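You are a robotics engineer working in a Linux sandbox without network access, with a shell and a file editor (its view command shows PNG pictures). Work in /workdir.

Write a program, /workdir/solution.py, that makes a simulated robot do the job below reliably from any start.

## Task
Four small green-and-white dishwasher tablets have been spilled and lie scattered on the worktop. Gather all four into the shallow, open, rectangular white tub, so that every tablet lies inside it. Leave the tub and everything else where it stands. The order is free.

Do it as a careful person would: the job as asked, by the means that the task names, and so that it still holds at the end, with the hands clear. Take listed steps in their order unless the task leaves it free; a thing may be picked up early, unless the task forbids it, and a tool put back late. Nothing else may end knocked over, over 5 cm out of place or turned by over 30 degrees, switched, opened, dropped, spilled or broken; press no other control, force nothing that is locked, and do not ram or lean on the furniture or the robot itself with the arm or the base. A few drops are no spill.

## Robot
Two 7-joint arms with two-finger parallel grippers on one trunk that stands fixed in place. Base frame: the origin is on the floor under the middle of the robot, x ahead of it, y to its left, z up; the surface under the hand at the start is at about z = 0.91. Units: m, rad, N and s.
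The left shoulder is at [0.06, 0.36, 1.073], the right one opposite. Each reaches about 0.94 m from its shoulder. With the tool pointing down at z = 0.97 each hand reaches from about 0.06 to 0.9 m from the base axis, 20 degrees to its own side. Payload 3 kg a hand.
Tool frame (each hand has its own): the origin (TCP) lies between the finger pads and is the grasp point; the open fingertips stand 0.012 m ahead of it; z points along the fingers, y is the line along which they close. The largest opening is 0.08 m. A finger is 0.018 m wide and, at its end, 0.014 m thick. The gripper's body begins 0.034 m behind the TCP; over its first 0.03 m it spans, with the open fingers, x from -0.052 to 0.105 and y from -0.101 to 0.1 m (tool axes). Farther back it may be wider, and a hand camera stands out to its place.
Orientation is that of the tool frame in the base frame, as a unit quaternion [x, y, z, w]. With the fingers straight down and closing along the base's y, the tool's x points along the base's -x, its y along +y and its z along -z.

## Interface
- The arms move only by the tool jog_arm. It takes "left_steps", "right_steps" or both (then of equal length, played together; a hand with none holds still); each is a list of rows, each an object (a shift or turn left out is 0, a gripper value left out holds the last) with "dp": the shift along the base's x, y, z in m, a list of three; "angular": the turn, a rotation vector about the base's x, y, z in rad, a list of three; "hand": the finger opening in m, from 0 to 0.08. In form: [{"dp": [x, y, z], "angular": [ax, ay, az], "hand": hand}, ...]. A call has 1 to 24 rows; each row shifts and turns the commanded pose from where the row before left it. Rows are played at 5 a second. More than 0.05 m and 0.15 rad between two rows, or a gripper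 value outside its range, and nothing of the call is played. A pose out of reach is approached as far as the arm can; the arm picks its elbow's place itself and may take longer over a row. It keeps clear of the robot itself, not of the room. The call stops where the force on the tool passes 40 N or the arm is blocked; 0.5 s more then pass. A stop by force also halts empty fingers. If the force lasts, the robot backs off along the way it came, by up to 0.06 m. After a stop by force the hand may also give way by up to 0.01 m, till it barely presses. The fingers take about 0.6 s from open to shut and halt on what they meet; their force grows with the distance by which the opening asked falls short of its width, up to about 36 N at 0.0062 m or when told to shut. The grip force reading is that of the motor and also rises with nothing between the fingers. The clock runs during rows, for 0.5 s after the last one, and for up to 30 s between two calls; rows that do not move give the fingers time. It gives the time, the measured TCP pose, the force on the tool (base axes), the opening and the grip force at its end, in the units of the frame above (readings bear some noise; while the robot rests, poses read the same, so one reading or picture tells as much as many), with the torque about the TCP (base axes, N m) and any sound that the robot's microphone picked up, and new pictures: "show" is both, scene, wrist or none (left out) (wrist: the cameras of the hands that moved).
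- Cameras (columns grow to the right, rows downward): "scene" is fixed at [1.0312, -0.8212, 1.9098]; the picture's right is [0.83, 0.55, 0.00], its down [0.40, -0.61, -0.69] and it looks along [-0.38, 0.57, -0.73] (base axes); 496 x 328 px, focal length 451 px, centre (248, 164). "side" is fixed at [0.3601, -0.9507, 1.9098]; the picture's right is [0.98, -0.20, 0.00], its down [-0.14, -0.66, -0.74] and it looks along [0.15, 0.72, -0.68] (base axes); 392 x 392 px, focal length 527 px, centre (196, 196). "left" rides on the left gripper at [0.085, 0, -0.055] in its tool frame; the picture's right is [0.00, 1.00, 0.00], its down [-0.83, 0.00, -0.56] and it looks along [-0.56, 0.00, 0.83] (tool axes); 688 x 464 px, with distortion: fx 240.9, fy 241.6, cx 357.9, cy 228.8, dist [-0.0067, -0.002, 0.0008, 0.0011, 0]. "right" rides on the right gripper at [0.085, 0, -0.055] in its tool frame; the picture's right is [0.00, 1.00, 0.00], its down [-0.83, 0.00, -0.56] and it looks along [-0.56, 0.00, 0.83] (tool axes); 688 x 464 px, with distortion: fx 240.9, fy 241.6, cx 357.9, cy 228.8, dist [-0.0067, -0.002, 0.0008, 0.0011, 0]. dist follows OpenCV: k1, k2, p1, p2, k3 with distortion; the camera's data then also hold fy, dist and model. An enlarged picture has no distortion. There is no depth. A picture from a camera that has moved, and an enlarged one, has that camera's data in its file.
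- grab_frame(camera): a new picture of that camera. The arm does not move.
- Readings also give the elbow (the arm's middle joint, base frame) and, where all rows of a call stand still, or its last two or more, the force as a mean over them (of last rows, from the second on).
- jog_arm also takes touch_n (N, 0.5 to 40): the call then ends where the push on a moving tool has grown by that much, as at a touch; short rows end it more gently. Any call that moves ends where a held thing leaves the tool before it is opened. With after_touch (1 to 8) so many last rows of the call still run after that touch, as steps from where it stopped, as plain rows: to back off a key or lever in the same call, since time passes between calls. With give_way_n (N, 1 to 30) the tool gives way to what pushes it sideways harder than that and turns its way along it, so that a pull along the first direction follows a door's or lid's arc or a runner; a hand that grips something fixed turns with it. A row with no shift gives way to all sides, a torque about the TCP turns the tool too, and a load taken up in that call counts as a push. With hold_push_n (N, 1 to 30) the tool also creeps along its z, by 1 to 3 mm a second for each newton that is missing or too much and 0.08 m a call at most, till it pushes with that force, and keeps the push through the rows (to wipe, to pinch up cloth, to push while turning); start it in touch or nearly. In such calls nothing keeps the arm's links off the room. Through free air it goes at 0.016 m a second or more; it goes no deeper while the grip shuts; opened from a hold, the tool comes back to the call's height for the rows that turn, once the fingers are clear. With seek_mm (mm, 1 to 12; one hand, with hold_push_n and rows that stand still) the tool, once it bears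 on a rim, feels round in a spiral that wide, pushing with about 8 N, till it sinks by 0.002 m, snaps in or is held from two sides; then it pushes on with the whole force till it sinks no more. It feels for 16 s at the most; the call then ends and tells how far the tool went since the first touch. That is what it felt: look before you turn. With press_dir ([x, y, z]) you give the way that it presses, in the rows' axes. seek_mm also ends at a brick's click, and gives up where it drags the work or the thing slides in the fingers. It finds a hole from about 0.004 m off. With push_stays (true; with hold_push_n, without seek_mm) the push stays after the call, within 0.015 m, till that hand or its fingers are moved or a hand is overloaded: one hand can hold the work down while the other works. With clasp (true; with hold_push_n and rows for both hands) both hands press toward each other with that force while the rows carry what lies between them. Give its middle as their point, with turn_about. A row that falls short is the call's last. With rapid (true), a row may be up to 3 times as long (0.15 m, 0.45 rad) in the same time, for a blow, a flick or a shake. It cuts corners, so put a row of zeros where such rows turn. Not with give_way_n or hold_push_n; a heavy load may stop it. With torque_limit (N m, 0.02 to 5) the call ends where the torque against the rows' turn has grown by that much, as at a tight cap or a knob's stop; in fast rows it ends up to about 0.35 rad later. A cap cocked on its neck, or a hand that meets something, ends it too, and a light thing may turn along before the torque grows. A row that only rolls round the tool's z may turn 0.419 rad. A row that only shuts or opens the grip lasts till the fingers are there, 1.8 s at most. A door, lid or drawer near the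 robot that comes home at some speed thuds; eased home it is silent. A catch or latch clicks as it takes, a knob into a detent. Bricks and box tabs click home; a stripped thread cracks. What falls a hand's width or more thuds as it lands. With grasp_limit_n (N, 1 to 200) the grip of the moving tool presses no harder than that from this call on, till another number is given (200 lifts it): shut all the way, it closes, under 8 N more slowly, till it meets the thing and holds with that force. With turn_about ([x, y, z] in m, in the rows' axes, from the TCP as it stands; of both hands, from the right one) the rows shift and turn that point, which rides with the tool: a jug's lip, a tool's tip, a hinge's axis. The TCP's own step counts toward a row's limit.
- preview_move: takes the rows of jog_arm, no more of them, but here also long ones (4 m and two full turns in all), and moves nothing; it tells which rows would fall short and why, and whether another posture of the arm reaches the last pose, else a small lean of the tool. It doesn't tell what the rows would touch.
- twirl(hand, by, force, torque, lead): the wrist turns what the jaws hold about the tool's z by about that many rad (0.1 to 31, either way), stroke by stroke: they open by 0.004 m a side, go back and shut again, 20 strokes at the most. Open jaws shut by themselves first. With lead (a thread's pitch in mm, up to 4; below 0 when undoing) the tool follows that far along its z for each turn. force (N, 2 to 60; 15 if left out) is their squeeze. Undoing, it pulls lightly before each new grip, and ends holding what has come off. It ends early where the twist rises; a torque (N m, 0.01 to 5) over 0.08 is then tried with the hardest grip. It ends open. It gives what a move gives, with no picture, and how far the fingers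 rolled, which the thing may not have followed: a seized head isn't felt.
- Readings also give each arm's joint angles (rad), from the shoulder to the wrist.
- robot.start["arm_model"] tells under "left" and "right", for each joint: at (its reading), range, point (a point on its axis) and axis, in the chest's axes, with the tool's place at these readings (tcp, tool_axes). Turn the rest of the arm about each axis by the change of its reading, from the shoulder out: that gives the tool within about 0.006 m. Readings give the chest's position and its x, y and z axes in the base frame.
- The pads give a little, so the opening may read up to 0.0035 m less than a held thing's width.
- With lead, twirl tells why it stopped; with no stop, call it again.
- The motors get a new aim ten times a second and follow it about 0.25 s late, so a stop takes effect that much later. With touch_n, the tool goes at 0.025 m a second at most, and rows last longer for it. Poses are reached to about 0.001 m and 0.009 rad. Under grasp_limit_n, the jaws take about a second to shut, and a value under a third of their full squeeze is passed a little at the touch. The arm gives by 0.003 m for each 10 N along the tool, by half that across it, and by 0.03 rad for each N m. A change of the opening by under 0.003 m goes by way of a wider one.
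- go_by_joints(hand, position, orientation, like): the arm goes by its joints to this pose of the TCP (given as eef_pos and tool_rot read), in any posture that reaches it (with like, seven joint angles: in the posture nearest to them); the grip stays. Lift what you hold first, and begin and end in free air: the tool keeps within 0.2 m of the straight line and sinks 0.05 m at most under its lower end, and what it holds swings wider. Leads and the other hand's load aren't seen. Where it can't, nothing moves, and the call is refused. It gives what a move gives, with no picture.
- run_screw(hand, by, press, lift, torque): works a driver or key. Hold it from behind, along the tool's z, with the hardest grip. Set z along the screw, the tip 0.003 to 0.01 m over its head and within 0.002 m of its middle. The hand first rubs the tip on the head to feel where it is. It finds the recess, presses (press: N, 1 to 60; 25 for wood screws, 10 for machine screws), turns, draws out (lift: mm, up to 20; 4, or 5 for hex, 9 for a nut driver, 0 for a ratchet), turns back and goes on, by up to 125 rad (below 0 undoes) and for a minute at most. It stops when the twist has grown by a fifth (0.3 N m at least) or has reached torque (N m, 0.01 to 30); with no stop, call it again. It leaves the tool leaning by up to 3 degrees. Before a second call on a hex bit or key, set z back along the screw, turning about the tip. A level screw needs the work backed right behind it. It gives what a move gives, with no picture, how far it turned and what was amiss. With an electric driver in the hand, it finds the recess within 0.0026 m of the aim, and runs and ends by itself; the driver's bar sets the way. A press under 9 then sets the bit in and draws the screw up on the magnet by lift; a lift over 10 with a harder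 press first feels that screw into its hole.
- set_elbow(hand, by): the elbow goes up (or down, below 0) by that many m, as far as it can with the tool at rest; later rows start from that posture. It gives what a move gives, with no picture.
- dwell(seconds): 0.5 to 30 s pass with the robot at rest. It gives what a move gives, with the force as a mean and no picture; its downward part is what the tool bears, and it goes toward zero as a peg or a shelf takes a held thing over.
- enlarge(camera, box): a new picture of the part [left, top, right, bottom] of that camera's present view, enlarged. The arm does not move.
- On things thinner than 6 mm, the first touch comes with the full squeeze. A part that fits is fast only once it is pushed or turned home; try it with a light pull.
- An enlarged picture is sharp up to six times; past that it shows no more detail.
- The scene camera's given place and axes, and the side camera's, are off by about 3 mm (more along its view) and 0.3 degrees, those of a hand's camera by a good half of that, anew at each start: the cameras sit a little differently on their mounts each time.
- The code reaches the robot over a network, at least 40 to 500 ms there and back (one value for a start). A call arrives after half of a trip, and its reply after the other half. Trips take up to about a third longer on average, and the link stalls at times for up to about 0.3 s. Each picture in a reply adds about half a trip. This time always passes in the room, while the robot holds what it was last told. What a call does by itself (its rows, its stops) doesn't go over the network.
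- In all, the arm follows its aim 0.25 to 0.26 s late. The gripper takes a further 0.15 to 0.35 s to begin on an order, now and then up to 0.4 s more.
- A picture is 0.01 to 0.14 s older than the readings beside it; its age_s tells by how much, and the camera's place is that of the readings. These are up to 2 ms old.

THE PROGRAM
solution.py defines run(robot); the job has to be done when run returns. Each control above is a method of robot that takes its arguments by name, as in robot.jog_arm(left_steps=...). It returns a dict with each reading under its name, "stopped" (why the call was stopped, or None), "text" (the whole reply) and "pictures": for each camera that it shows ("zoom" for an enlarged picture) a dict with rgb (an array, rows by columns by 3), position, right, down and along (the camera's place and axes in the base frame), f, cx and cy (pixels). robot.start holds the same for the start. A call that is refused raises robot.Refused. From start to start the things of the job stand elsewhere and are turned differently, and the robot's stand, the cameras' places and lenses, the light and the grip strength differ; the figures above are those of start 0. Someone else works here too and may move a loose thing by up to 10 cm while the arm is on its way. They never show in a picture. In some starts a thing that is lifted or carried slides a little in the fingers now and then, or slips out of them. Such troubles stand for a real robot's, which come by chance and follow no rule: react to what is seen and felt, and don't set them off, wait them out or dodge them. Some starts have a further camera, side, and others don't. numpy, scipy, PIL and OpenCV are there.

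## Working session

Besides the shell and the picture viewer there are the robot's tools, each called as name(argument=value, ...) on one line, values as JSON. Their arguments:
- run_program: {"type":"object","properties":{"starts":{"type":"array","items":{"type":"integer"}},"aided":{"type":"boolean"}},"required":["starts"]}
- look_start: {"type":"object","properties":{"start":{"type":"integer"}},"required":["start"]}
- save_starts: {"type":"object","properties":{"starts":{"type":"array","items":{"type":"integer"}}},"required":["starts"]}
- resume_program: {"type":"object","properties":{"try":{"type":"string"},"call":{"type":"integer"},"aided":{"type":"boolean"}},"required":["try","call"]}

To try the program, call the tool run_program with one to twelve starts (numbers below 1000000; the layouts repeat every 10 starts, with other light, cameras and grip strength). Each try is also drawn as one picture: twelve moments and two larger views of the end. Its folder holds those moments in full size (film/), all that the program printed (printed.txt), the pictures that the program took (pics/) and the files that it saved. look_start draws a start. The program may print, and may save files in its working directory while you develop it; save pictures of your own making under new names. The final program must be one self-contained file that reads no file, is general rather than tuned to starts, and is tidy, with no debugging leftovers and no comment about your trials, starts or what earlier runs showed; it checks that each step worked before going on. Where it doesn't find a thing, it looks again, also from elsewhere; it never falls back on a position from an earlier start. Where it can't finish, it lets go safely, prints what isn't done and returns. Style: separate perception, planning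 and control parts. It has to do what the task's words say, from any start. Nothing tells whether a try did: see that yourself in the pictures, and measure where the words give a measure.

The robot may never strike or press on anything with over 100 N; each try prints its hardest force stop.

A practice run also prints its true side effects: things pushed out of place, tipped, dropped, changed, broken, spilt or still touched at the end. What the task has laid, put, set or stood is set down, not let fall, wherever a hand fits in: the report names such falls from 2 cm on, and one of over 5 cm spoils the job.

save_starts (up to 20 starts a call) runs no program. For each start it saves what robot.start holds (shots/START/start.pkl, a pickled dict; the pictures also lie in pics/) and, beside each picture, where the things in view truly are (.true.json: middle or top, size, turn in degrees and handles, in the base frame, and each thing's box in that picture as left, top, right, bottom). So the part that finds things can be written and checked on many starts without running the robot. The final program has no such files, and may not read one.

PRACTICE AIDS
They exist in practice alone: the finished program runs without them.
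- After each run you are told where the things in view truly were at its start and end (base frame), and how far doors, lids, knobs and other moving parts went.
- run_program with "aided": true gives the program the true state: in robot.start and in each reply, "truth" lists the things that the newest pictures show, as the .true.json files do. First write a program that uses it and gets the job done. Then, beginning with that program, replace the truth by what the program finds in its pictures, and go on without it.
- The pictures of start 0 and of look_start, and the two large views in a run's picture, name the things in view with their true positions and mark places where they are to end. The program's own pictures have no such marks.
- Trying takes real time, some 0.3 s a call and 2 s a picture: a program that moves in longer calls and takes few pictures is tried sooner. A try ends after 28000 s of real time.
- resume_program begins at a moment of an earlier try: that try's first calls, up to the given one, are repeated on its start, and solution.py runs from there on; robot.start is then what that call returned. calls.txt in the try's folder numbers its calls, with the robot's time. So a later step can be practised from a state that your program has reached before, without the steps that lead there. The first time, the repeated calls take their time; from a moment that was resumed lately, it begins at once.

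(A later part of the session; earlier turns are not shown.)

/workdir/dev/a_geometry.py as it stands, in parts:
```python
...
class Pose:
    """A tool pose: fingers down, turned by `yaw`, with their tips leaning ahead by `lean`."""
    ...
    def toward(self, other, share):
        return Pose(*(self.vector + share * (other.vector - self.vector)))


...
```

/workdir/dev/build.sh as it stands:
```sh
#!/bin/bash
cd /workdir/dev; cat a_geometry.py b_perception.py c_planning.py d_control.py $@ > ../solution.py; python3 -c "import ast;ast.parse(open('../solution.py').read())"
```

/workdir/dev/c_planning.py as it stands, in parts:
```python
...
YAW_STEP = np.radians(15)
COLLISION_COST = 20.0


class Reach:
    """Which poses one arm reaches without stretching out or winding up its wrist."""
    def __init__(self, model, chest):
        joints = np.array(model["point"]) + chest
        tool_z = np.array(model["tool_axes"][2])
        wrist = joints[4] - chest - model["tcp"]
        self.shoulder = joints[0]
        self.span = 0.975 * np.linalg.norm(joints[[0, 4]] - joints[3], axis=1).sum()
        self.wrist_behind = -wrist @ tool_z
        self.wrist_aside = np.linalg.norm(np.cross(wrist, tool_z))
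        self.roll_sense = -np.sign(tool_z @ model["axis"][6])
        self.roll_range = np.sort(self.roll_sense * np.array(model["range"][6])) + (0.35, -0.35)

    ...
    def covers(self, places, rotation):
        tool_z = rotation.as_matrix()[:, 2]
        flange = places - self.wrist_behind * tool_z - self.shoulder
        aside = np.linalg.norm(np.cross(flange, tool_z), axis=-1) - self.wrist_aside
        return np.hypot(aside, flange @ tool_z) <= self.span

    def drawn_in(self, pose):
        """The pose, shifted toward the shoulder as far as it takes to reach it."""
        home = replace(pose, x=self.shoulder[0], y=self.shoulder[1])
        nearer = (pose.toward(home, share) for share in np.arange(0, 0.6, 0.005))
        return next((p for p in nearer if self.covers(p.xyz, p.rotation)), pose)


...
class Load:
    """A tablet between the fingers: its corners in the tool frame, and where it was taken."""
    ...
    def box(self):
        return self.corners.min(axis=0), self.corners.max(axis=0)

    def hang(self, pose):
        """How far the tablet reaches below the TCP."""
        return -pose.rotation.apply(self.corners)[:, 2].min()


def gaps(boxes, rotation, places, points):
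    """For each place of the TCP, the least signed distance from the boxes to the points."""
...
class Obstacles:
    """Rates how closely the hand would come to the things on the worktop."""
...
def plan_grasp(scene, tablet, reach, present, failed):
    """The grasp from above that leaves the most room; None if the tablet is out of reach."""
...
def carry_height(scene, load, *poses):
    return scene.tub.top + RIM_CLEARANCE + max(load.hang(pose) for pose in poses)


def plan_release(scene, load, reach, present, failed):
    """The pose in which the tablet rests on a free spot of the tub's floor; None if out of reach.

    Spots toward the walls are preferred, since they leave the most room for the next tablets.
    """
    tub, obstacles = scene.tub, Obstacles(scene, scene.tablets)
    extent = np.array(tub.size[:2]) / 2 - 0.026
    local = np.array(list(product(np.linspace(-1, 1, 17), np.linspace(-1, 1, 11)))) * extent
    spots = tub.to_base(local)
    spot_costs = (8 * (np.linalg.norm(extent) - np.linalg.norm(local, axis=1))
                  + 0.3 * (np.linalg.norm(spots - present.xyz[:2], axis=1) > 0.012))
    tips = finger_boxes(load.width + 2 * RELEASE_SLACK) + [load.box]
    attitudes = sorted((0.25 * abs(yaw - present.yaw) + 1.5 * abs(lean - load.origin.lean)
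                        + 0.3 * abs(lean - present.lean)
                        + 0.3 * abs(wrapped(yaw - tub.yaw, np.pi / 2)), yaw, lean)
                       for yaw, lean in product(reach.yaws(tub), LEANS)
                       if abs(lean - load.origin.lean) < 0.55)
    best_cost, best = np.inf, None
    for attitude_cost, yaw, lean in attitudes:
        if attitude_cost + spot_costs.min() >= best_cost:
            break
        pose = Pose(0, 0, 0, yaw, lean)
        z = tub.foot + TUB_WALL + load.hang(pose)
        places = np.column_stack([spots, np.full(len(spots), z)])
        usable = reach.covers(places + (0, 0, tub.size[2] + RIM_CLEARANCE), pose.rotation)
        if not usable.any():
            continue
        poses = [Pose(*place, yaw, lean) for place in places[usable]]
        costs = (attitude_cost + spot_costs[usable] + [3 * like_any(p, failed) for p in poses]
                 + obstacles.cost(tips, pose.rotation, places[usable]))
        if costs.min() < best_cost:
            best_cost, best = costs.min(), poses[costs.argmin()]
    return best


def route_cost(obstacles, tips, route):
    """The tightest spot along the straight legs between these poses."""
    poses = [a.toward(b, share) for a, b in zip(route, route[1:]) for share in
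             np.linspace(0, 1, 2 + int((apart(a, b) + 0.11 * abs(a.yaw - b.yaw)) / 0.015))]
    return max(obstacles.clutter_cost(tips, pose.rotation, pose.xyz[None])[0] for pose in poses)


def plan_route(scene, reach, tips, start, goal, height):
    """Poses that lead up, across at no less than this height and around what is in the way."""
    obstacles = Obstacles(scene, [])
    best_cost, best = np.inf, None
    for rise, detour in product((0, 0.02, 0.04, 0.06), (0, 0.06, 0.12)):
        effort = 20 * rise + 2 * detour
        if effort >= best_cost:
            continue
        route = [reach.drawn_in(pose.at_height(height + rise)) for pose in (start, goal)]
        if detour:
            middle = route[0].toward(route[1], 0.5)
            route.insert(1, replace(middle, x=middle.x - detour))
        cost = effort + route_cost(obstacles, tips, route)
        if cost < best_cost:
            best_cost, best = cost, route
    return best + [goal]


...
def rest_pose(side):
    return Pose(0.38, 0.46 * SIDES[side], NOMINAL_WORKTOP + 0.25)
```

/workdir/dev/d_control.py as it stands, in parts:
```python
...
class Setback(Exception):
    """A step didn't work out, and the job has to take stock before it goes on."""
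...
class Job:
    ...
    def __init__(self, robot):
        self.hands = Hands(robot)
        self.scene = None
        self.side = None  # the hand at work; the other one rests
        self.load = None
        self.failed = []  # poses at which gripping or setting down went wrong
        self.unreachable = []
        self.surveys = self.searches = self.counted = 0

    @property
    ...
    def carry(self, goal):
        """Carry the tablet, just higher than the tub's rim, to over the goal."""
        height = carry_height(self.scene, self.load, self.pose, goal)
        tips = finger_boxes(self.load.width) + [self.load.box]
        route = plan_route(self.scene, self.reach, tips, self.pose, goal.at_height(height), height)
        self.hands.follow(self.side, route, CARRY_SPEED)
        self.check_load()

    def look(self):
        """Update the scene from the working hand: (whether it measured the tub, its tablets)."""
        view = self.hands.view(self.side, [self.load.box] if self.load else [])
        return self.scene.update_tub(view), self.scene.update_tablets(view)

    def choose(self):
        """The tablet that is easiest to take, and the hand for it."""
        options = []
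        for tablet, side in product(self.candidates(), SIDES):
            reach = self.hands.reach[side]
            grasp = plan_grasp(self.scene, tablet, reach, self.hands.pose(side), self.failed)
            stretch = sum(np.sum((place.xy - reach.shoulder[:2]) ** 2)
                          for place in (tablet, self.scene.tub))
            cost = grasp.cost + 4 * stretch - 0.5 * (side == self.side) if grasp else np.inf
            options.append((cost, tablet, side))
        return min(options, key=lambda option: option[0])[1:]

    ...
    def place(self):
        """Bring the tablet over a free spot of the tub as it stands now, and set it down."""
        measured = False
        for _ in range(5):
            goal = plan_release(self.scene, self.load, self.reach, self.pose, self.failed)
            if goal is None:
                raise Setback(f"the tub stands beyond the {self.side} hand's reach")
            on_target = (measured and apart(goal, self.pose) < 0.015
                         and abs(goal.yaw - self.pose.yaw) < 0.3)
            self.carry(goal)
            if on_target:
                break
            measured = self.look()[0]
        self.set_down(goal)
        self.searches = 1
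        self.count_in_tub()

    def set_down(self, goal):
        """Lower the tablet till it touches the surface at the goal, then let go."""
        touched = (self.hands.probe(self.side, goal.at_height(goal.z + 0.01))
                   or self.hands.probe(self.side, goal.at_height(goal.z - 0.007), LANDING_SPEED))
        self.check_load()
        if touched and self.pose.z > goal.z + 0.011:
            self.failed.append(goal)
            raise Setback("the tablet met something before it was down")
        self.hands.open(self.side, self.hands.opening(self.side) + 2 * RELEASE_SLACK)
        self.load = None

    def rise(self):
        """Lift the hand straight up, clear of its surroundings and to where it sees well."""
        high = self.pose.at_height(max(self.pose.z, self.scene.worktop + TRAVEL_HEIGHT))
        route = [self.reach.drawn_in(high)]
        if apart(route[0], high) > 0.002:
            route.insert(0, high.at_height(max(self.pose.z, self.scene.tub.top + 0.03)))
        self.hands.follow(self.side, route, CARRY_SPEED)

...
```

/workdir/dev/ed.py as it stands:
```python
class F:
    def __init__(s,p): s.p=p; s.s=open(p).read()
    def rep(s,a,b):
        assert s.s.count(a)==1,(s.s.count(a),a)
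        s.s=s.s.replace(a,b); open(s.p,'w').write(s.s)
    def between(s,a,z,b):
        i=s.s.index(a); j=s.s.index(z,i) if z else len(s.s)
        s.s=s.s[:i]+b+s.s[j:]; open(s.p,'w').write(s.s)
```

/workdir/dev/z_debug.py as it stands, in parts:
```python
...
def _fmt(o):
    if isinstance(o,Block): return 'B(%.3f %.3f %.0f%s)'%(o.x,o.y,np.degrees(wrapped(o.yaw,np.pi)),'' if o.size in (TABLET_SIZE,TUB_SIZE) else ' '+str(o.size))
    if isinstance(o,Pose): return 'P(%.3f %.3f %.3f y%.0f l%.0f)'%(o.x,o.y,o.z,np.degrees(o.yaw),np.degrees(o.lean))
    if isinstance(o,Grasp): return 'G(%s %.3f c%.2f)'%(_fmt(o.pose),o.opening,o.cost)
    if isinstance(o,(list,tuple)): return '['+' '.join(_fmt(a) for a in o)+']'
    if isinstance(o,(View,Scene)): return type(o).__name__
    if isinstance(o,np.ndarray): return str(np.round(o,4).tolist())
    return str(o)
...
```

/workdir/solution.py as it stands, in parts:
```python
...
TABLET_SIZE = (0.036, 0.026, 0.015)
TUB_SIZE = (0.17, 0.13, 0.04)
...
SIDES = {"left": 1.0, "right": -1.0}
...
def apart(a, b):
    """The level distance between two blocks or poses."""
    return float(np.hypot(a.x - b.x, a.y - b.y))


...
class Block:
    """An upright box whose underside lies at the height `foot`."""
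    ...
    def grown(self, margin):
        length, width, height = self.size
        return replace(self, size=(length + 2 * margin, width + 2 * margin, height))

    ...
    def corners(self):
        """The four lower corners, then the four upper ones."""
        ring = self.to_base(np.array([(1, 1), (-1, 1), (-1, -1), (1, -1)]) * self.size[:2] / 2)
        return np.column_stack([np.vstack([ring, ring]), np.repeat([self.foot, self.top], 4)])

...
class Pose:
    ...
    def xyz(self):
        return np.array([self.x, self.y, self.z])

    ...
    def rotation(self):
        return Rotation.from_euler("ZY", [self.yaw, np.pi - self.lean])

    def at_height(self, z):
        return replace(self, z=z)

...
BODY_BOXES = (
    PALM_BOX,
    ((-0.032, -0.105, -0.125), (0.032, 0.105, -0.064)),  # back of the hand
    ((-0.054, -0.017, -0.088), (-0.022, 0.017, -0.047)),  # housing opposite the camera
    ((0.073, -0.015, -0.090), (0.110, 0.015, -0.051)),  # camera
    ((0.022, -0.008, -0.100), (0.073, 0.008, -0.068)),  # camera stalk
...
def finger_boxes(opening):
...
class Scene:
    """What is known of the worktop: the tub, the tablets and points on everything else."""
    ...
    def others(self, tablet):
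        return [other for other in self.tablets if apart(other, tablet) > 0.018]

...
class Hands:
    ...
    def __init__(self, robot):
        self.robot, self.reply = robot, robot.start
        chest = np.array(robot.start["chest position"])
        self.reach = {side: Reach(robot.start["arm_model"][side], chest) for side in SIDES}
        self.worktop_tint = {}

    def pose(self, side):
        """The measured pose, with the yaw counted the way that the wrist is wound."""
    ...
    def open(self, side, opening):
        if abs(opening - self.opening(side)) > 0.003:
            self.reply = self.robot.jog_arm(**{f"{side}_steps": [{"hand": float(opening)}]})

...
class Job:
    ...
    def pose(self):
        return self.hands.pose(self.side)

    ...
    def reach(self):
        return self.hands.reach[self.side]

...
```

```bash
cd /workdir; python3 - <<'E'
exec(open('/workdir/dev/ed.py').read())
f=F('/workdir/dev/c_planning.py')
f.rep('''    """The pose in which the tablet rests on a free spot of the tub's floor; None if out of reach.

    Spots toward the walls are preferred, since they leave the most room for the next tablets.
    """
''','''    """The pose that rests the tablet on a free spot of the tub's floor; None if out of reach."""
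''')
f.rep("8 * (np.linalg.norm(extent) - np.linalg.norm(local, axis=1))","25 * np.linalg.norm(local[:, None] - ROOMY_SPOTS * extent, axis=2).min(axis=1)")
f.rep("COLLISION_COST = 20.0\n","""COLLISION_COST = 20.0
# Spots that leave the fingers room for the next tablets, as shares of the tub's usable floor.
ROOMY_SPOTS = np.array([(0.875, 0), (-0.875, 0), (0, 0.8), (0, -0.8)])
""")
f.rep("effort = 20 * rise + 2 * detour\n        if effort >= best_cost:","effort = 40 * rise + 2 * detour\n        if effort + unavoidable >= best_cost:")
f.rep("""    obstacles = Obstacles(scene, [])
""","""    obstacles = Obstacles(scene, [])
    unavoidable = max(route_cost(obstacles, tips, [end, end]) for end in (start, goal))
    unavoidable = min(unavoidable, COLLISION_COST / 5)
""")
f.rep("cost = effort + route_cost(obstacles, tips, route)","cost = effort + max(route_cost(obstacles, tips, route), unavoidable)")
f.rep("if attitude_cost + spot_costs.min() >= best_cost:","if attitude_cost + spot_costs.min() + 0.3 >= best_cost:")
E
dev/build.sh z_debug.py
cat > dev/mc.py <<'E'
exec(open('/workdir/dev/tl.py').read()); exec(open('/workdir/solution.py').read())
st=pickle.load(open('/workdir/shots/9/start.pkl','rb')); C0=np.load('/tmp/clutter19.npy')
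R={h:Reach(st['arm_model'][h],np.array(st['chest position'])) for h in SIDES}
if len(sys.argv)>2: ROOMY_SPOTS=np.array(eval(sys.argv[2]))
rng=np.random.default_rng(1); res=[]
for it in range(int(sys.argv[1])):
    C=C0+[(0,0,0),(-0.05,-0.05,0),(-0.05,0.05,0)][it%3]
    while 1:
        tub=Block(rng.uniform(0.55,0.8),rng.uniform(-0.12,0.12),rng.uniform(0,np.pi),0.91,TUB_SIZE)
        if not tub.grown(0.015).covers(C[:,:2]).any(): break
    tabs=[]
    while len(tabs)<4:
        t=Block(rng.uniform(0.36,0.81),rng.uniform(-0.32,0.32),rng.uniform(0,np.pi),0.91,TABLET_SIZE)
        if tub.grown(0.035).covers(t.xy) or t.grown(0.035).covers(C[:,:2]).any() or any(apart(t,o)<0.06 for o in tabs): continue
        tabs.append(t)
    sc=Scene(tub,list(tabs),C)
    for tb in tabs:
        h='left' if tb.y+tub.y>0 else 'right'
        g=plan_grasp(sc,tb,R[h],rest_pose(h),[])
        if g is None: print('no grasp',_fmt(tb)); continue
        load=Load(g.pose.rotation.inv().apply(tb.corners()-g.pose.xyz),0,g.pose); load=replace(load,width=2*load.box[1][1]); sc.tablets=sc.others(tb); t0=time.time()
        p=plan_release(sc,load,R[h],g.pose,[]); dt=time.time()-t0
        if p is None: print('no release',_fmt(tub)); continue
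        ob=Obstacles(sc,sc.tablets); tips=finger_boxes(load.width+0.008)+[load.box]; G=lambda b,p,pts: gaps(b,p.rotation,p.xyz[None],pts)[0]*1e3
        hg=carry_height(sc,load,p,g.pose); rt=plan_route(sc,R[h],tips,g.pose.at_height(hg),p.at_height(hg),hg)
        r=[G([*BODY_BOXES,*finger_boxes(g.opening)],g.pose,C),G(tips,p,ob.work),G(BODY_BOXES,p,ob.work),G(BODY_BOXES,p,C),-abs(np.degrees(p.lean-g.pose.lean)),-dt,-(rt[0].z-hg)*1e3]; res.append(r)
        if min(r[:4])<3: print(_fmt(tub),_fmt(tb),_fmt(g),_fmt(p),np.round(r,1))
        sc.tablets.append(replace(tb,x=p.x,y=p.y,yaw=tb.yaw+p.yaw-g.pose.yaw,foot=0.914))
np.set_printoptions(suppress=True); print('graspgap tips body clutter -tilt -time -rise'); print(np.percentile(res,[0,3,10,30,50],axis=0).round(1))
E
export OMP_NUM_THREADS=1 OPENBLAS_NUM_THREADS=1; python3 dev/mc.py 30 > /tmp/a.txt & python3 dev/mc.py 30 "[(.75,.6),(-.75,.6),(.75,-.6),(-.75,-.6)]" > /tmp/b.txt; wait; cat /tmp/a.txt; tail -6 /tmp/b.txt
```

```text
B(0.793 0.066 -38) B(0.794 -0.063 53) G(P(0.794 -0.063 0.927 y8 l26) 0.058 c125.24) P(0.813 0.080 0.936 y22 l10) [-26.4   5.9  15.8  20.2 -16.   -2.4 -60. ]
B(0.793 0.066 -38) B(0.741 -0.240 -48) G(P(0.741 -0.240 0.924 y-48 l0) 0.052 c0.16) P(0.733 0.073 0.933 y-38 l18) [ 30.   -5.    8.9  12.8 -18.   -0.7 -60. ]
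B(0.793 0.066 -38) B(0.445 -0.069 42) G(P(0.445 -0.069 0.924 y42 l0) 0.052 c-0.03) P(0.733 0.073 0.933 y-38 l18) [ 30.   -5.    8.9  12.8 -18.   -0.7  -0. ]
B(0.776 -0.116 55) B(0.523 0.167 5) G(P(0.523 0.167 0.926 y5 l10) 0.052 c0.24) P(0.751 -0.125 0.932 y-35 l18) [ 24.8  17.    7.7  -3.8  -8.   -0.2 -60. ]
B(0.776 -0.116 55) B(0.394 0.296 -83) G(P(0.394 0.296 0.924 y-83 l0) 0.052 c0.14) P(0.779 -0.072 0.933 y-20 l18) [ 30.    7.5   8.9  -5.7 -18.   -0.3 -60. ]
B(0.739 -0.104 30) B(0.786 0.095 -75) G(P(0.786 0.095 0.927 y30 l26) 0.068 c65.90) P(0.719 -0.071 0.937 y120 l0) [-18.6   9.3  20.6  30.  -26.   -3.9 -60. ]
B(0.782 0.090 24) B(0.372 -0.212 -45) G(P(0.372 -0.212 0.924 y-45 l0) 0.052 c0.15) P(0.758 0.036 0.935 y99 l26) [ 30.   -2.6   6.   19.8 -26.   -0.5  -0. ]
B(0.782 0.090 24) B(0.398 -0.120 46) G(P(0.398 -0.120 0.924 y46 l0) 0.052 c-0.01) P(0.758 0.036 0.935 y99 l26) [ 30.   -2.6   6.   19.8 -26.   -0.5 -40. ]
B(0.782 0.090 24) B(0.696 -0.090 16) G(P(0.696 -0.090 0.924 y16 l0) 0.052 c-0.06) P(0.758 0.036 0.935 y99 l26) [ 30.   -2.6   6.   19.8 -26.   -0.6  -0. ]
B(0.782 0.090 24) B(0.527 -0.111 -51) G(P(0.527 -0.111 0.924 y-51 l0) 0.052 c0.18) P(0.758 0.036 0.935 y99 l26) [ 30.   -2.6   6.   19.8 -26.   -0.5  -0. ]
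B(0.642 -0.089 82) B(0.804 0.061 -76) G(P(0.804 0.061 0.927 y-1 l26) 0.068 c57.08) P(0.666 -0.092 0.933 y-8 l18) [ -9.9  20.5   8.2  30.   -8.   -0.2 -60. ]
graspgap tips body clutter -tilt -time -rise
[[-26.4  -5.    3.4  -5.7 -26.   -8.5 -60. ]
 [ 13.3  -2.6   6.   12.6 -26.   -6.6 -60. ]
 [ 22.8   6.3   7.7  19.6 -18.   -3.9 -60. ]
 [ 30.    9.8  11.1  23.8 -10.   -0.7 -26. ]
 [ 30.   11.2  12.5  27.9  -0.   -0.3  -0. ]]
graspgap tips body clutter -tilt -time -rise
[[-26.4  -5.    5.8 -11.1 -26.   -9.  -60. ]
 [ 13.3  -2.6   6.   10.6 -26.   -7.7 -60. ]
 [ 22.8   2.5   8.9  20.2 -18.   -5.7 -60. ]
 [ 30.    8.   11.1  25.4 -10.   -2.4  -0. ]
 [ 30.   10.9  12.5  30.   -0.   -1.1  -0. ]]
```

```bash
cd /workdir; python3 - <<'E'
exec(open('/workdir/dev/ed.py').read())
f=F('/workdir/dev/c_planning.py')
f.rep("0.975 * np","0.984 * np")
f.rep('''    """The pose that rests the tablet on a free spot of the tub's floor; None if out of reach."""''','''    """The cost and pose of the best spot on the tub's floor; no pose if none is in reach."""''')
f.rep('''poses[costs.argmin()]
    return best
''','''poses[costs.argmin()]
    return best_cost, best


def plan_handover(scene, load, present):
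    """The pose that rests the tablet on free worktop before the tub, where both hands reach it."""
    pose = replace(present, lean=load.origin.lean)
    offsets = np.array(list(product(np.linspace(-0.24, -0.18, 4), np.linspace(-0.1, 0.1, 11))))
    places = np.column_stack([offsets + (scene.tub.x, 0),
                              np.full(len(offsets), scene.worktop + load.hang(pose))])
    costs = Obstacles(scene, scene.tablets).cost(finger_boxes(0.06) + [load.box], pose.rotation,
                                                 places)
    return Pose(*places[np.argmin(costs + np.abs(offsets).sum(axis=1))], pose.yaw, pose.lean)
''')
f.between("    for rise, detour in product(","    return best + [goal]",'''    for rise, detour in product((0, 0.02, 0.04, 0.06), (0, 0.01, 0.07, 0.14)):
        effort = 40 * rise + 2 * detour
        if effort + unavoidable >= best_cost:
            continue
        route = [reach.drawn_in(pose.at_height(height + rise)) for pose in (start, goal)]
        if detour:  # by way of a place nearer to the robot, where the hand does its turning
            middle = route[0].toward(route[1], 0.5)
            route[1:1] = [reach.drawn_in(replace(end, x=middle.x - detour, y=middle.y))
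                          for end in route]
        cost = effort + max(route_cost(obstacles, tips, route), unavoidable)
        if cost < best_cost - 0.1:
            best_cost, best = cost, route
''')
g=F('/workdir/dev/d_control.py')
g.rep('''            goal = plan_release(self.scene, self.load, self.reach, self.pose, self.failed)
            if goal is None:
                raise Setback(f"the tub stands beyond the {self.side} hand's reach")
''','''            cost, goal = plan_release(self.scene, self.load, self.reach, self.pose, self.failed)
            if goal is None or (cost > COLLISION_COST and not self.short_of_tub):
                self.hand_over()
                return
''')
g.rep('''    def set_down(self, goal):''','''    def hand_over(self):
        """Leave the tablet for the other hand, as this one reaches no free spot in the tub."""
        self.short_of_tub.add(self.side)
        goal = plan_handover(self.scene, self.load, self.pose)
        self.carry(goal)
        self.set_down(goal)
        self.rise()
        self.look()

    def set_down(self, goal):''')
g.rep("(cost > COLLISION_COST and not self.short_of_tub)","(cost > COLLISION_COST and self.short_of_tub <= {self.side})")
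g.rep("        self.unreachable = []\n","        self.unreachable = []\n        self.short_of_tub = set()  # hands that found no free spot within their reach\n")
g.rep('''            cost = grasp.cost + 4 * stretch - 0.5 * (side == self.side) if grasp else np.inf
''','''            cost = ((grasp.cost if grasp else np.inf) + 4 * stretch - 0.5 * (side == self.side)
                    + 10 * (side in self.short_of_tub) + 20 * (tablet.y * SIDES[side] < -0.15))
''')
m=F('/workdir/dev/mc.py')
m.rep("p=plan_release(sc,load,R[h],g.pose,[]); dt","c,p=plan_release(sc,load,R[h],g.pose,[]); dt")
m.rep("if p is None:","if p is None or c>20:")
E
dev/build.sh z_debug.py; export OMP_NUM_THREADS=1 OPENBLAS_NUM_THREADS=1; python3 dev/mc.py 30 | cut -c1-170
```

```text
B(0.793 0.066 -38) B(0.580 -0.184 24) G(P(0.580 -0.184 0.924 y24 l0) 0.052 c-0.07) P(0.732 0.083 0.933 y-38 l18) [ 30.    1.6  10.8  13.8 -18.   -0.5  -0. ]
B(0.793 0.066 -38) B(0.794 -0.063 53) G(P(0.794 -0.063 0.926 y-37 l18) 0.050 c91.44) P(0.802 0.078 0.932 y-98 l10) [-16.8  11.4  11.7  30.   -8.   -1.8 -60. ]
no release B(0.793 0.066 -38)
no release B(0.793 0.066 -38)
no release B(0.776 -0.116 55)
B(0.739 -0.104 30) B(0.786 0.095 -75) G(P(0.786 0.095 0.927 y30 l26) 0.068 c65.90) P(0.719 -0.071 0.937 y120 l0) [-18.6   9.3  20.6  30.  -26.   -3.9 -60. ]
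B(0.782 0.090 24) B(0.372 -0.212 -45) G(P(0.372 -0.212 0.924 y-45 l0) 0.052 c0.15) P(0.762 0.046 0.935 y99 l26) [ 30.    1.2   5.9  11.1 -26.   -0.5  -0. ]
B(0.782 0.090 24) B(0.398 -0.120 46) G(P(0.398 -0.120 0.924 y46 l0) 0.052 c-0.01) P(0.789 0.075 0.933 y24 l18) [ 30.    2.5   9.1   1.5 -18.   -0.6 -60. ]
no release B(0.782 0.090 24)
no release B(0.782 0.090 24)
B(0.642 -0.089 82) B(0.804 0.061 -76) G(P(0.804 0.061 0.927 y-1 l26) 0.068 c57.08) P(0.666 -0.092 0.933 y-8 l18) [ -9.9  20.5   8.2  30.   -8.   -0.3 -60. ]
graspgap tips body clutter -tilt -time -rise
[[-18.6   1.2   3.5   1.5 -26.   -9.4 -60. ]
 [ 13.3   3.7   5.8  12.9 -26.   -6.9 -60. ]
 [ 21.6   7.3   9.2  19.9 -17.2  -3.7 -60. ]
 [ 30.   10.5  11.3  24.3  -8.   -0.7   0. ]
 [ 30.   11.5  12.5  30.    0.   -0.2   0. ]]
```

run_program(starts=[0,7,9])

```text
start 0: the program ran to its end; ended at 216 s after 121 calls; force stops 0; side effects: none; picture: runs/005_start0/film.png
truly, at the start (base frame, m): dishwasher tablet middle [0.804, -0.283, 0.917], turned -134.0 degrees; tablet tub middle [0.773, 0.059, 0.93], turned 114.0 degrees; dishwasher tablet middle [0.516, -0.255, 0.917], turned -99.0 degrees; dishwasher tablet middle [0.617, 0.076, 0.917], turned -176.0 degrees; dishwasher tablet middle [0.449, -0.055, 0.917], turned 50.0 degrees; tumbler middle [0.685, 0.215, 0.956], turned -90.0 degrees; mug middle [0.688, 0.325, 0.965], turned -150.0 degrees; cereal bowl middle [0.84, 0.31, 0.944], turned -90.0 degrees
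truly, at the end (base frame, m): dishwasher tablet middle [0.752, 0.009, 0.921], turned -65.0 degrees; tablet tub middle [0.772, 0.058, 0.93], turned 114.0 degrees; dishwasher tablet middle [0.771, 0.052, 0.921], turned -154.0 degrees; dishwasher tablet middle [0.821, 0.081, 0.921], turned -171.0 degrees; dishwasher tablet middle [0.724, 0.038, 0.921], turned 25.0 degrees; measuring jug middle [0.725, 0.485, 0.982], turned -130.0 degrees; mug middle [0.688, 0.325, 0.965], turned -150.0 degrees; tumbler middle [0.685, 0.215, 0.956], turned -90.0 degrees
truly, parts that move: dial turns from 0 (shut) to 355 (open) degrees: 0 at the start, 0 to 0 on the way, 0 at the end; kettle switch turns from 0 (shut) to 14 (open) degrees: 0 at the start, 0 to 0 on the way, 0 at the end; kettle lid turns from 0 (shut) to 82 (open) degrees: -0 at the start, -0 to -0 on the way, -0 at the end; spray bottle trigger turns from 0 (shut) to 20 (open) degrees: -0 at the start, -0 to -0 on the way, -0 at the end; wide unit top drawer slides from 0 (shut) to 420 (open) mm: 0 at the start, 0 to 0 on the way, 0 at the end; wide unit middle drawer slides from 0 (shut) to 420 (open) mm: 0 at the start, 0 to 0 on the way, 0 at the end
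All 4 tablets lie in the tub.

start 7: the program ran to its end; ended at 204 s after 111 calls; force stops 0; side effects: none; picture: runs/005_start7/film.png
truly, at the start (base frame, m): dishwasher tablet middle [0.745, -0.308, 0.917], turned -14.0 degrees; tablet tub middle [0.687, 0.046, 0.93], turned 77.0 degrees; dishwasher tablet middle [0.729, -0.152, 0.917], turned -117.0 degrees; dishwasher tablet middle [0.537, 0.155, 0.917], turned -171.0 degrees; dishwasher tablet middle [0.567, 0.297, 0.917], turned 136.0 degrees; mug middle [0.688, 0.325, 0.965], turned -150.0 degrees; tumbler middle [0.685, 0.215, 0.956], turned -90.0 degrees; measuring jug middle [0.725, 0.485, 0.982], turned -130.0 degrees; cereal bowl middle [0.84, 0.31, 0.944], turned -90.0 degrees
truly, at the end (base frame, m): dishwasher tablet middle [0.686, 0.04, 0.921], turned -14.0 degrees; tablet tub middle [0.689, 0.046, 0.93], turned 77.0 degrees; dishwasher tablet middle [0.698, 0.08, 0.921], turned -103.0 degrees; dishwasher tablet middle [0.738, 0.034, 0.921], turned 167.0 degrees; dishwasher tablet middle [0.639, 0.051, 0.921], turned 167.0 degrees; measuring jug middle [0.725, 0.485, 0.982], turned -130.0 degrees; mug middle [0.688, 0.325, 0.965], turned -150.0 degrees; tumbler middle [0.685, 0.215, 0.956], turned -90.0 degrees
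truly, parts that move: kettle switch turns from 0 (shut) to 14 (open) degrees: 0 at the start, 0 to 0 on the way, 0 at the end; dial turns from 0 (shut) to 355 (open) degrees: 0 at the start, 0 to 0 on the way, 0 at the end; kettle lid turns from 0 (shut) to 82 (open) degrees: -0 at the start, -0 to -0 on the way, -0 at the end; spray bottle trigger turns from 0 (shut) to 20 (open) degrees: -0 at the start, -0 to -0 on the way, -0 at the end; wide unit top drawer slides from 0 (shut) to 420 (open) mm: 0 at the start, 0 to 0 on the way, 0 at the end; wide unit middle drawer slides from 0 (shut) to 420 (open) mm: 0 at the start, 0 to 0 on the way, 0 at the end; soap pump slides from 0 (shut) to 13 (open) mm: -0 at the start, -0 to -0 on the way, -0 at the end
All 4 tablets lie in the tub.

start 9: the program ran to its end; ended at 226 s after 116 calls; force stops 0; side effects: none; picture: runs/005_start9/film.png
truly, at the start (base frame, m): dishwasher tablet middle [0.796, -0.251, 0.917], turned -178.0 degrees; tablet tub middle [0.664, -0.034, 0.93], turned 177.0 degrees; dishwasher tablet middle [0.726, -0.209, 0.917], turned -12.0 degrees; dishwasher tablet middle [0.526, -0.07, 0.917], turned -120.0 degrees; dishwasher tablet middle [0.707, 0.11, 0.917], turned 164.0 degrees; tumbler middle [0.685, 0.215, 0.956], turned -90.0 degrees; mug middle [0.688, 0.325, 0.965], turned -150.0 degrees
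truly, at the end (base frame, m): dishwasher tablet middle [0.634, -0.05, 0.921], turned 177.0 degrees; tablet tub middle [0.664, -0.034, 0.93], turned 177.0 degrees; dishwasher tablet middle [0.691, -0.054, 0.921], turned -3.0 degrees; dishwasher tablet middle [0.666, 0.013, 0.921], turned -93.0 degrees; dishwasher tablet middle [0.662, -0.095, 0.921], turned -179.0 degrees; measuring jug middle [0.725, 0.485, 0.982], turned -130.0 degrees; mug middle [0.688, 0.325, 0.965], turned -150.0 degrees; tumbler middle [0.685, 0.215, 0.956], turned -90.0 degrees
truly, parts that move: dial turns from 0 (shut) to 355 (open) degrees: 0 at the start, 0 to 0 on the way, 0 at the end; kettle switch turns from 0 (shut) to 14 (open) degrees: 0 at the start, 0 to 0 on the way, 0 at the end; kettle lid turns from 0 (shut) to 82 (open) degrees: -0 at the start, -0 to -0 on the way, -0 at the end; wide unit top drawer slides from 0 (shut) to 420 (open) mm: 0 at the start, 0 to 0 on the way, 0 at the end; spray bottle trigger turns from 0 (shut) to 20 (open) degrees: -0 at the start, -0 to -0 on the way, -0 at the end
Trying again: no tablet shows between the open fingers.
All 4 tablets lie in the tub.
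```

```bash
cd /workdir && ls dev runs && wc -l dev/*.py && cat dev/a_geometry.py && cat dev/build.sh
```

```text
dev:
a_geometry.py
b_perception.py
build.sh
c_planning.py
common.py
d_control.py
ed.py
mc.py
tl.py
z_debug.py

runs:
002_start0
003_start0
003_start1
003_start2
003_start3
003_start4
003_start5
003_start6
003_start7
003_start8
003_start9
004_start11
004_start13
004_start15
004_start17
004_start19
005_start0
005_start7
005_start9
  149 dev/a_geometry.py
  425 dev/b_perception.py
  231 dev/c_planning.py
   19 dev/common.py
  346 dev/d_control.py
    8 dev/ed.py
   29 dev/mc.py
   28 dev/tl.py
   44 dev/z_debug.py
 1279 total
"""Gather four dishwasher tablets from the worktop into the white tub.

Both hand cameras survey the worktop for the tub, the tablets and whatever stands in the way.
The tablets are then picked up and set down in the tub one by one, with a fresh look before
every grip and every release. Units are m, rad and N, in the base frame.
"""
from dataclasses import dataclass, replace
from itertools import product

import cv2
import numpy as np
from scipy import ndimage
from scipy.spatial import KDTree
from scipy.spatial.transform import Rotation

TABLET_COUNT = 4
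TABLET_SIZE = (0.036, 0.026, 0.015)
TUB_SIZE = (0.17, 0.13, 0.04)
TUB_WALL = 0.004
NOMINAL_WORKTOP = 0.91
WORK_LOW, WORK_HIGH = np.array([0.22, -0.6]), np.array([1.0, 0.6])
SIDES = {"left": 1.0, "right": -1.0}


# =============================================================================================
# Geometry
# =============================================================================================

def turned(yaw):
    """The 2-D rotation matrix."""
    return np.array([[np.cos(yaw), -np.sin(yaw)], [np.sin(yaw), np.cos(yaw)]])


def wrapped(angle, period=2 * np.pi):
    return (angle + period / 2) % period - period / 2


def apart(a, b):
    """The level distance between two blocks or poses."""
    return float(np.hypot(a.x - b.x, a.y - b.y))


def thinned(points, spacing):
    return points[np.unique(np.round(points / spacing), axis=0, return_index=True)[1]]


@dataclass(frozen=True)
class Block:
    """An upright box whose underside lies at the height `foot`."""
    x: float
    y: float
    yaw: float
    foot: float
    size: tuple

    @property
    def xy(self):
        return np.array([self.x, self.y])

    @property
    def top(self):
        return self.foot + self.size[2]

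    def to_base(self, local):
        return np.asarray(local) @ turned(self.yaw).T + self.xy

    def to_local(self, xy):
        return (np.asarray(xy) - self.xy) @ turned(self.yaw)

    def covers(self, xy):
        return np.all(np.abs(self.to_local(xy)) <= np.array(self.size[:2]) / 2, axis=-1)

    def grown(self, margin):
        length, width, height = self.size
        return replace(self, size=(length + 2 * margin, width + 2 * margin, height))

    def part(self, offset, size):
        """A block of the given size whose foot is offset from this one's, in its own axes."""
        x, y = self.to_base(offset[:2])
        return Block(x, y, self.yaw, self.foot + offset[2], size)

    def corners(self):
        """The four lower corners, then the four upper ones."""
        ring = self.to_base(np.array([(1, 1), (-1, 1), (-1, -1), (1, -1)]) * self.size[:2] / 2)
        return np.column_stack([np.vstack([ring, ring]), np.repeat([self.foot, self.top], 4)])

    def rim_points(self, step=0.005):
        """Points along the four upper edges."""
        ring = self.corners()[4:]
        return np.vstack([np.linspace(a, b, int(np.linalg.norm(b - a) / step) + 1, endpoint=False)
                          for a, b in zip(ring, np.roll(ring, -1, axis=0))])


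@dataclass(frozen=True)
class Pose:
    """A tool pose: fingers down, turned by `yaw`, with their tips leaning ahead by `lean`."""
    x: float
    y: float
    z: float
    yaw: float = 0.0
    lean: float = 0.0

    @property
    def xyz(self):
        return np.array([self.x, self.y, self.z])

    @property
    def vector(self):
        return np.array([self.x, self.y, self.z, self.yaw, self.lean])

    @property
    def rotation(self):
        return Rotation.from_euler("ZY", [self.yaw, np.pi - self.lean])

    def at_height(self, z):
        return replace(self, z=z)

    def toward(self, other, share):
        return Pose(*(self.vector + share * (other.vector - self.vector)))


# Boxes are (low corner, high corner) in the tool frame.
FINGERTIP = 0.012
PALM_BOX = ((-0.022, -0.103, -0.064), (0.022, 0.103, -0.034))
BODY_BOXES = (
    PALM_BOX,
    ((-0.032, -0.105, -0.125), (0.032, 0.105, -0.064)),  # back of the hand
    ((-0.054, -0.017, -0.088), (-0.022, 0.017, -0.047)),  # housing opposite the camera
    ((0.073, -0.015, -0.090), (0.110, 0.015, -0.051)),  # camera
    ((0.022, -0.008, -0.100), (0.073, 0.008, -0.068)),  # camera stalk
    ((-0.055, -0.095, -0.300), (0.055, 0.095, -0.110)),  # wrist
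)


def finger_boxes(opening):
    boxes = []
    for thickness, back, front in ((0.014, -0.012, FINGERTIP), (0.021, -0.023, -0.012),
                                   (0.027, -0.036, -0.023)):
        inner, outer = opening / 2, opening / 2 + thickness
        boxes += [((-0.01, inner, back), (0.01, outer, front)),
                  ((-0.01, -outer, back), (0.01, -inner, front))]
    return boxes


def box_corners(box, pose):
    """The corners, in the base frame, of a box that rides with the tool."""
    return pose.rotation.apply(list(product(*zip(*box)))) + pose.xyz


#!/bin/bash
cd /workdir/dev; cat a_geometry.py b_perception.py c_planning.py d_control.py $@ > ../solution.py; python3 -c "import ast;ast.parse(open('../solution.py').read())"
```

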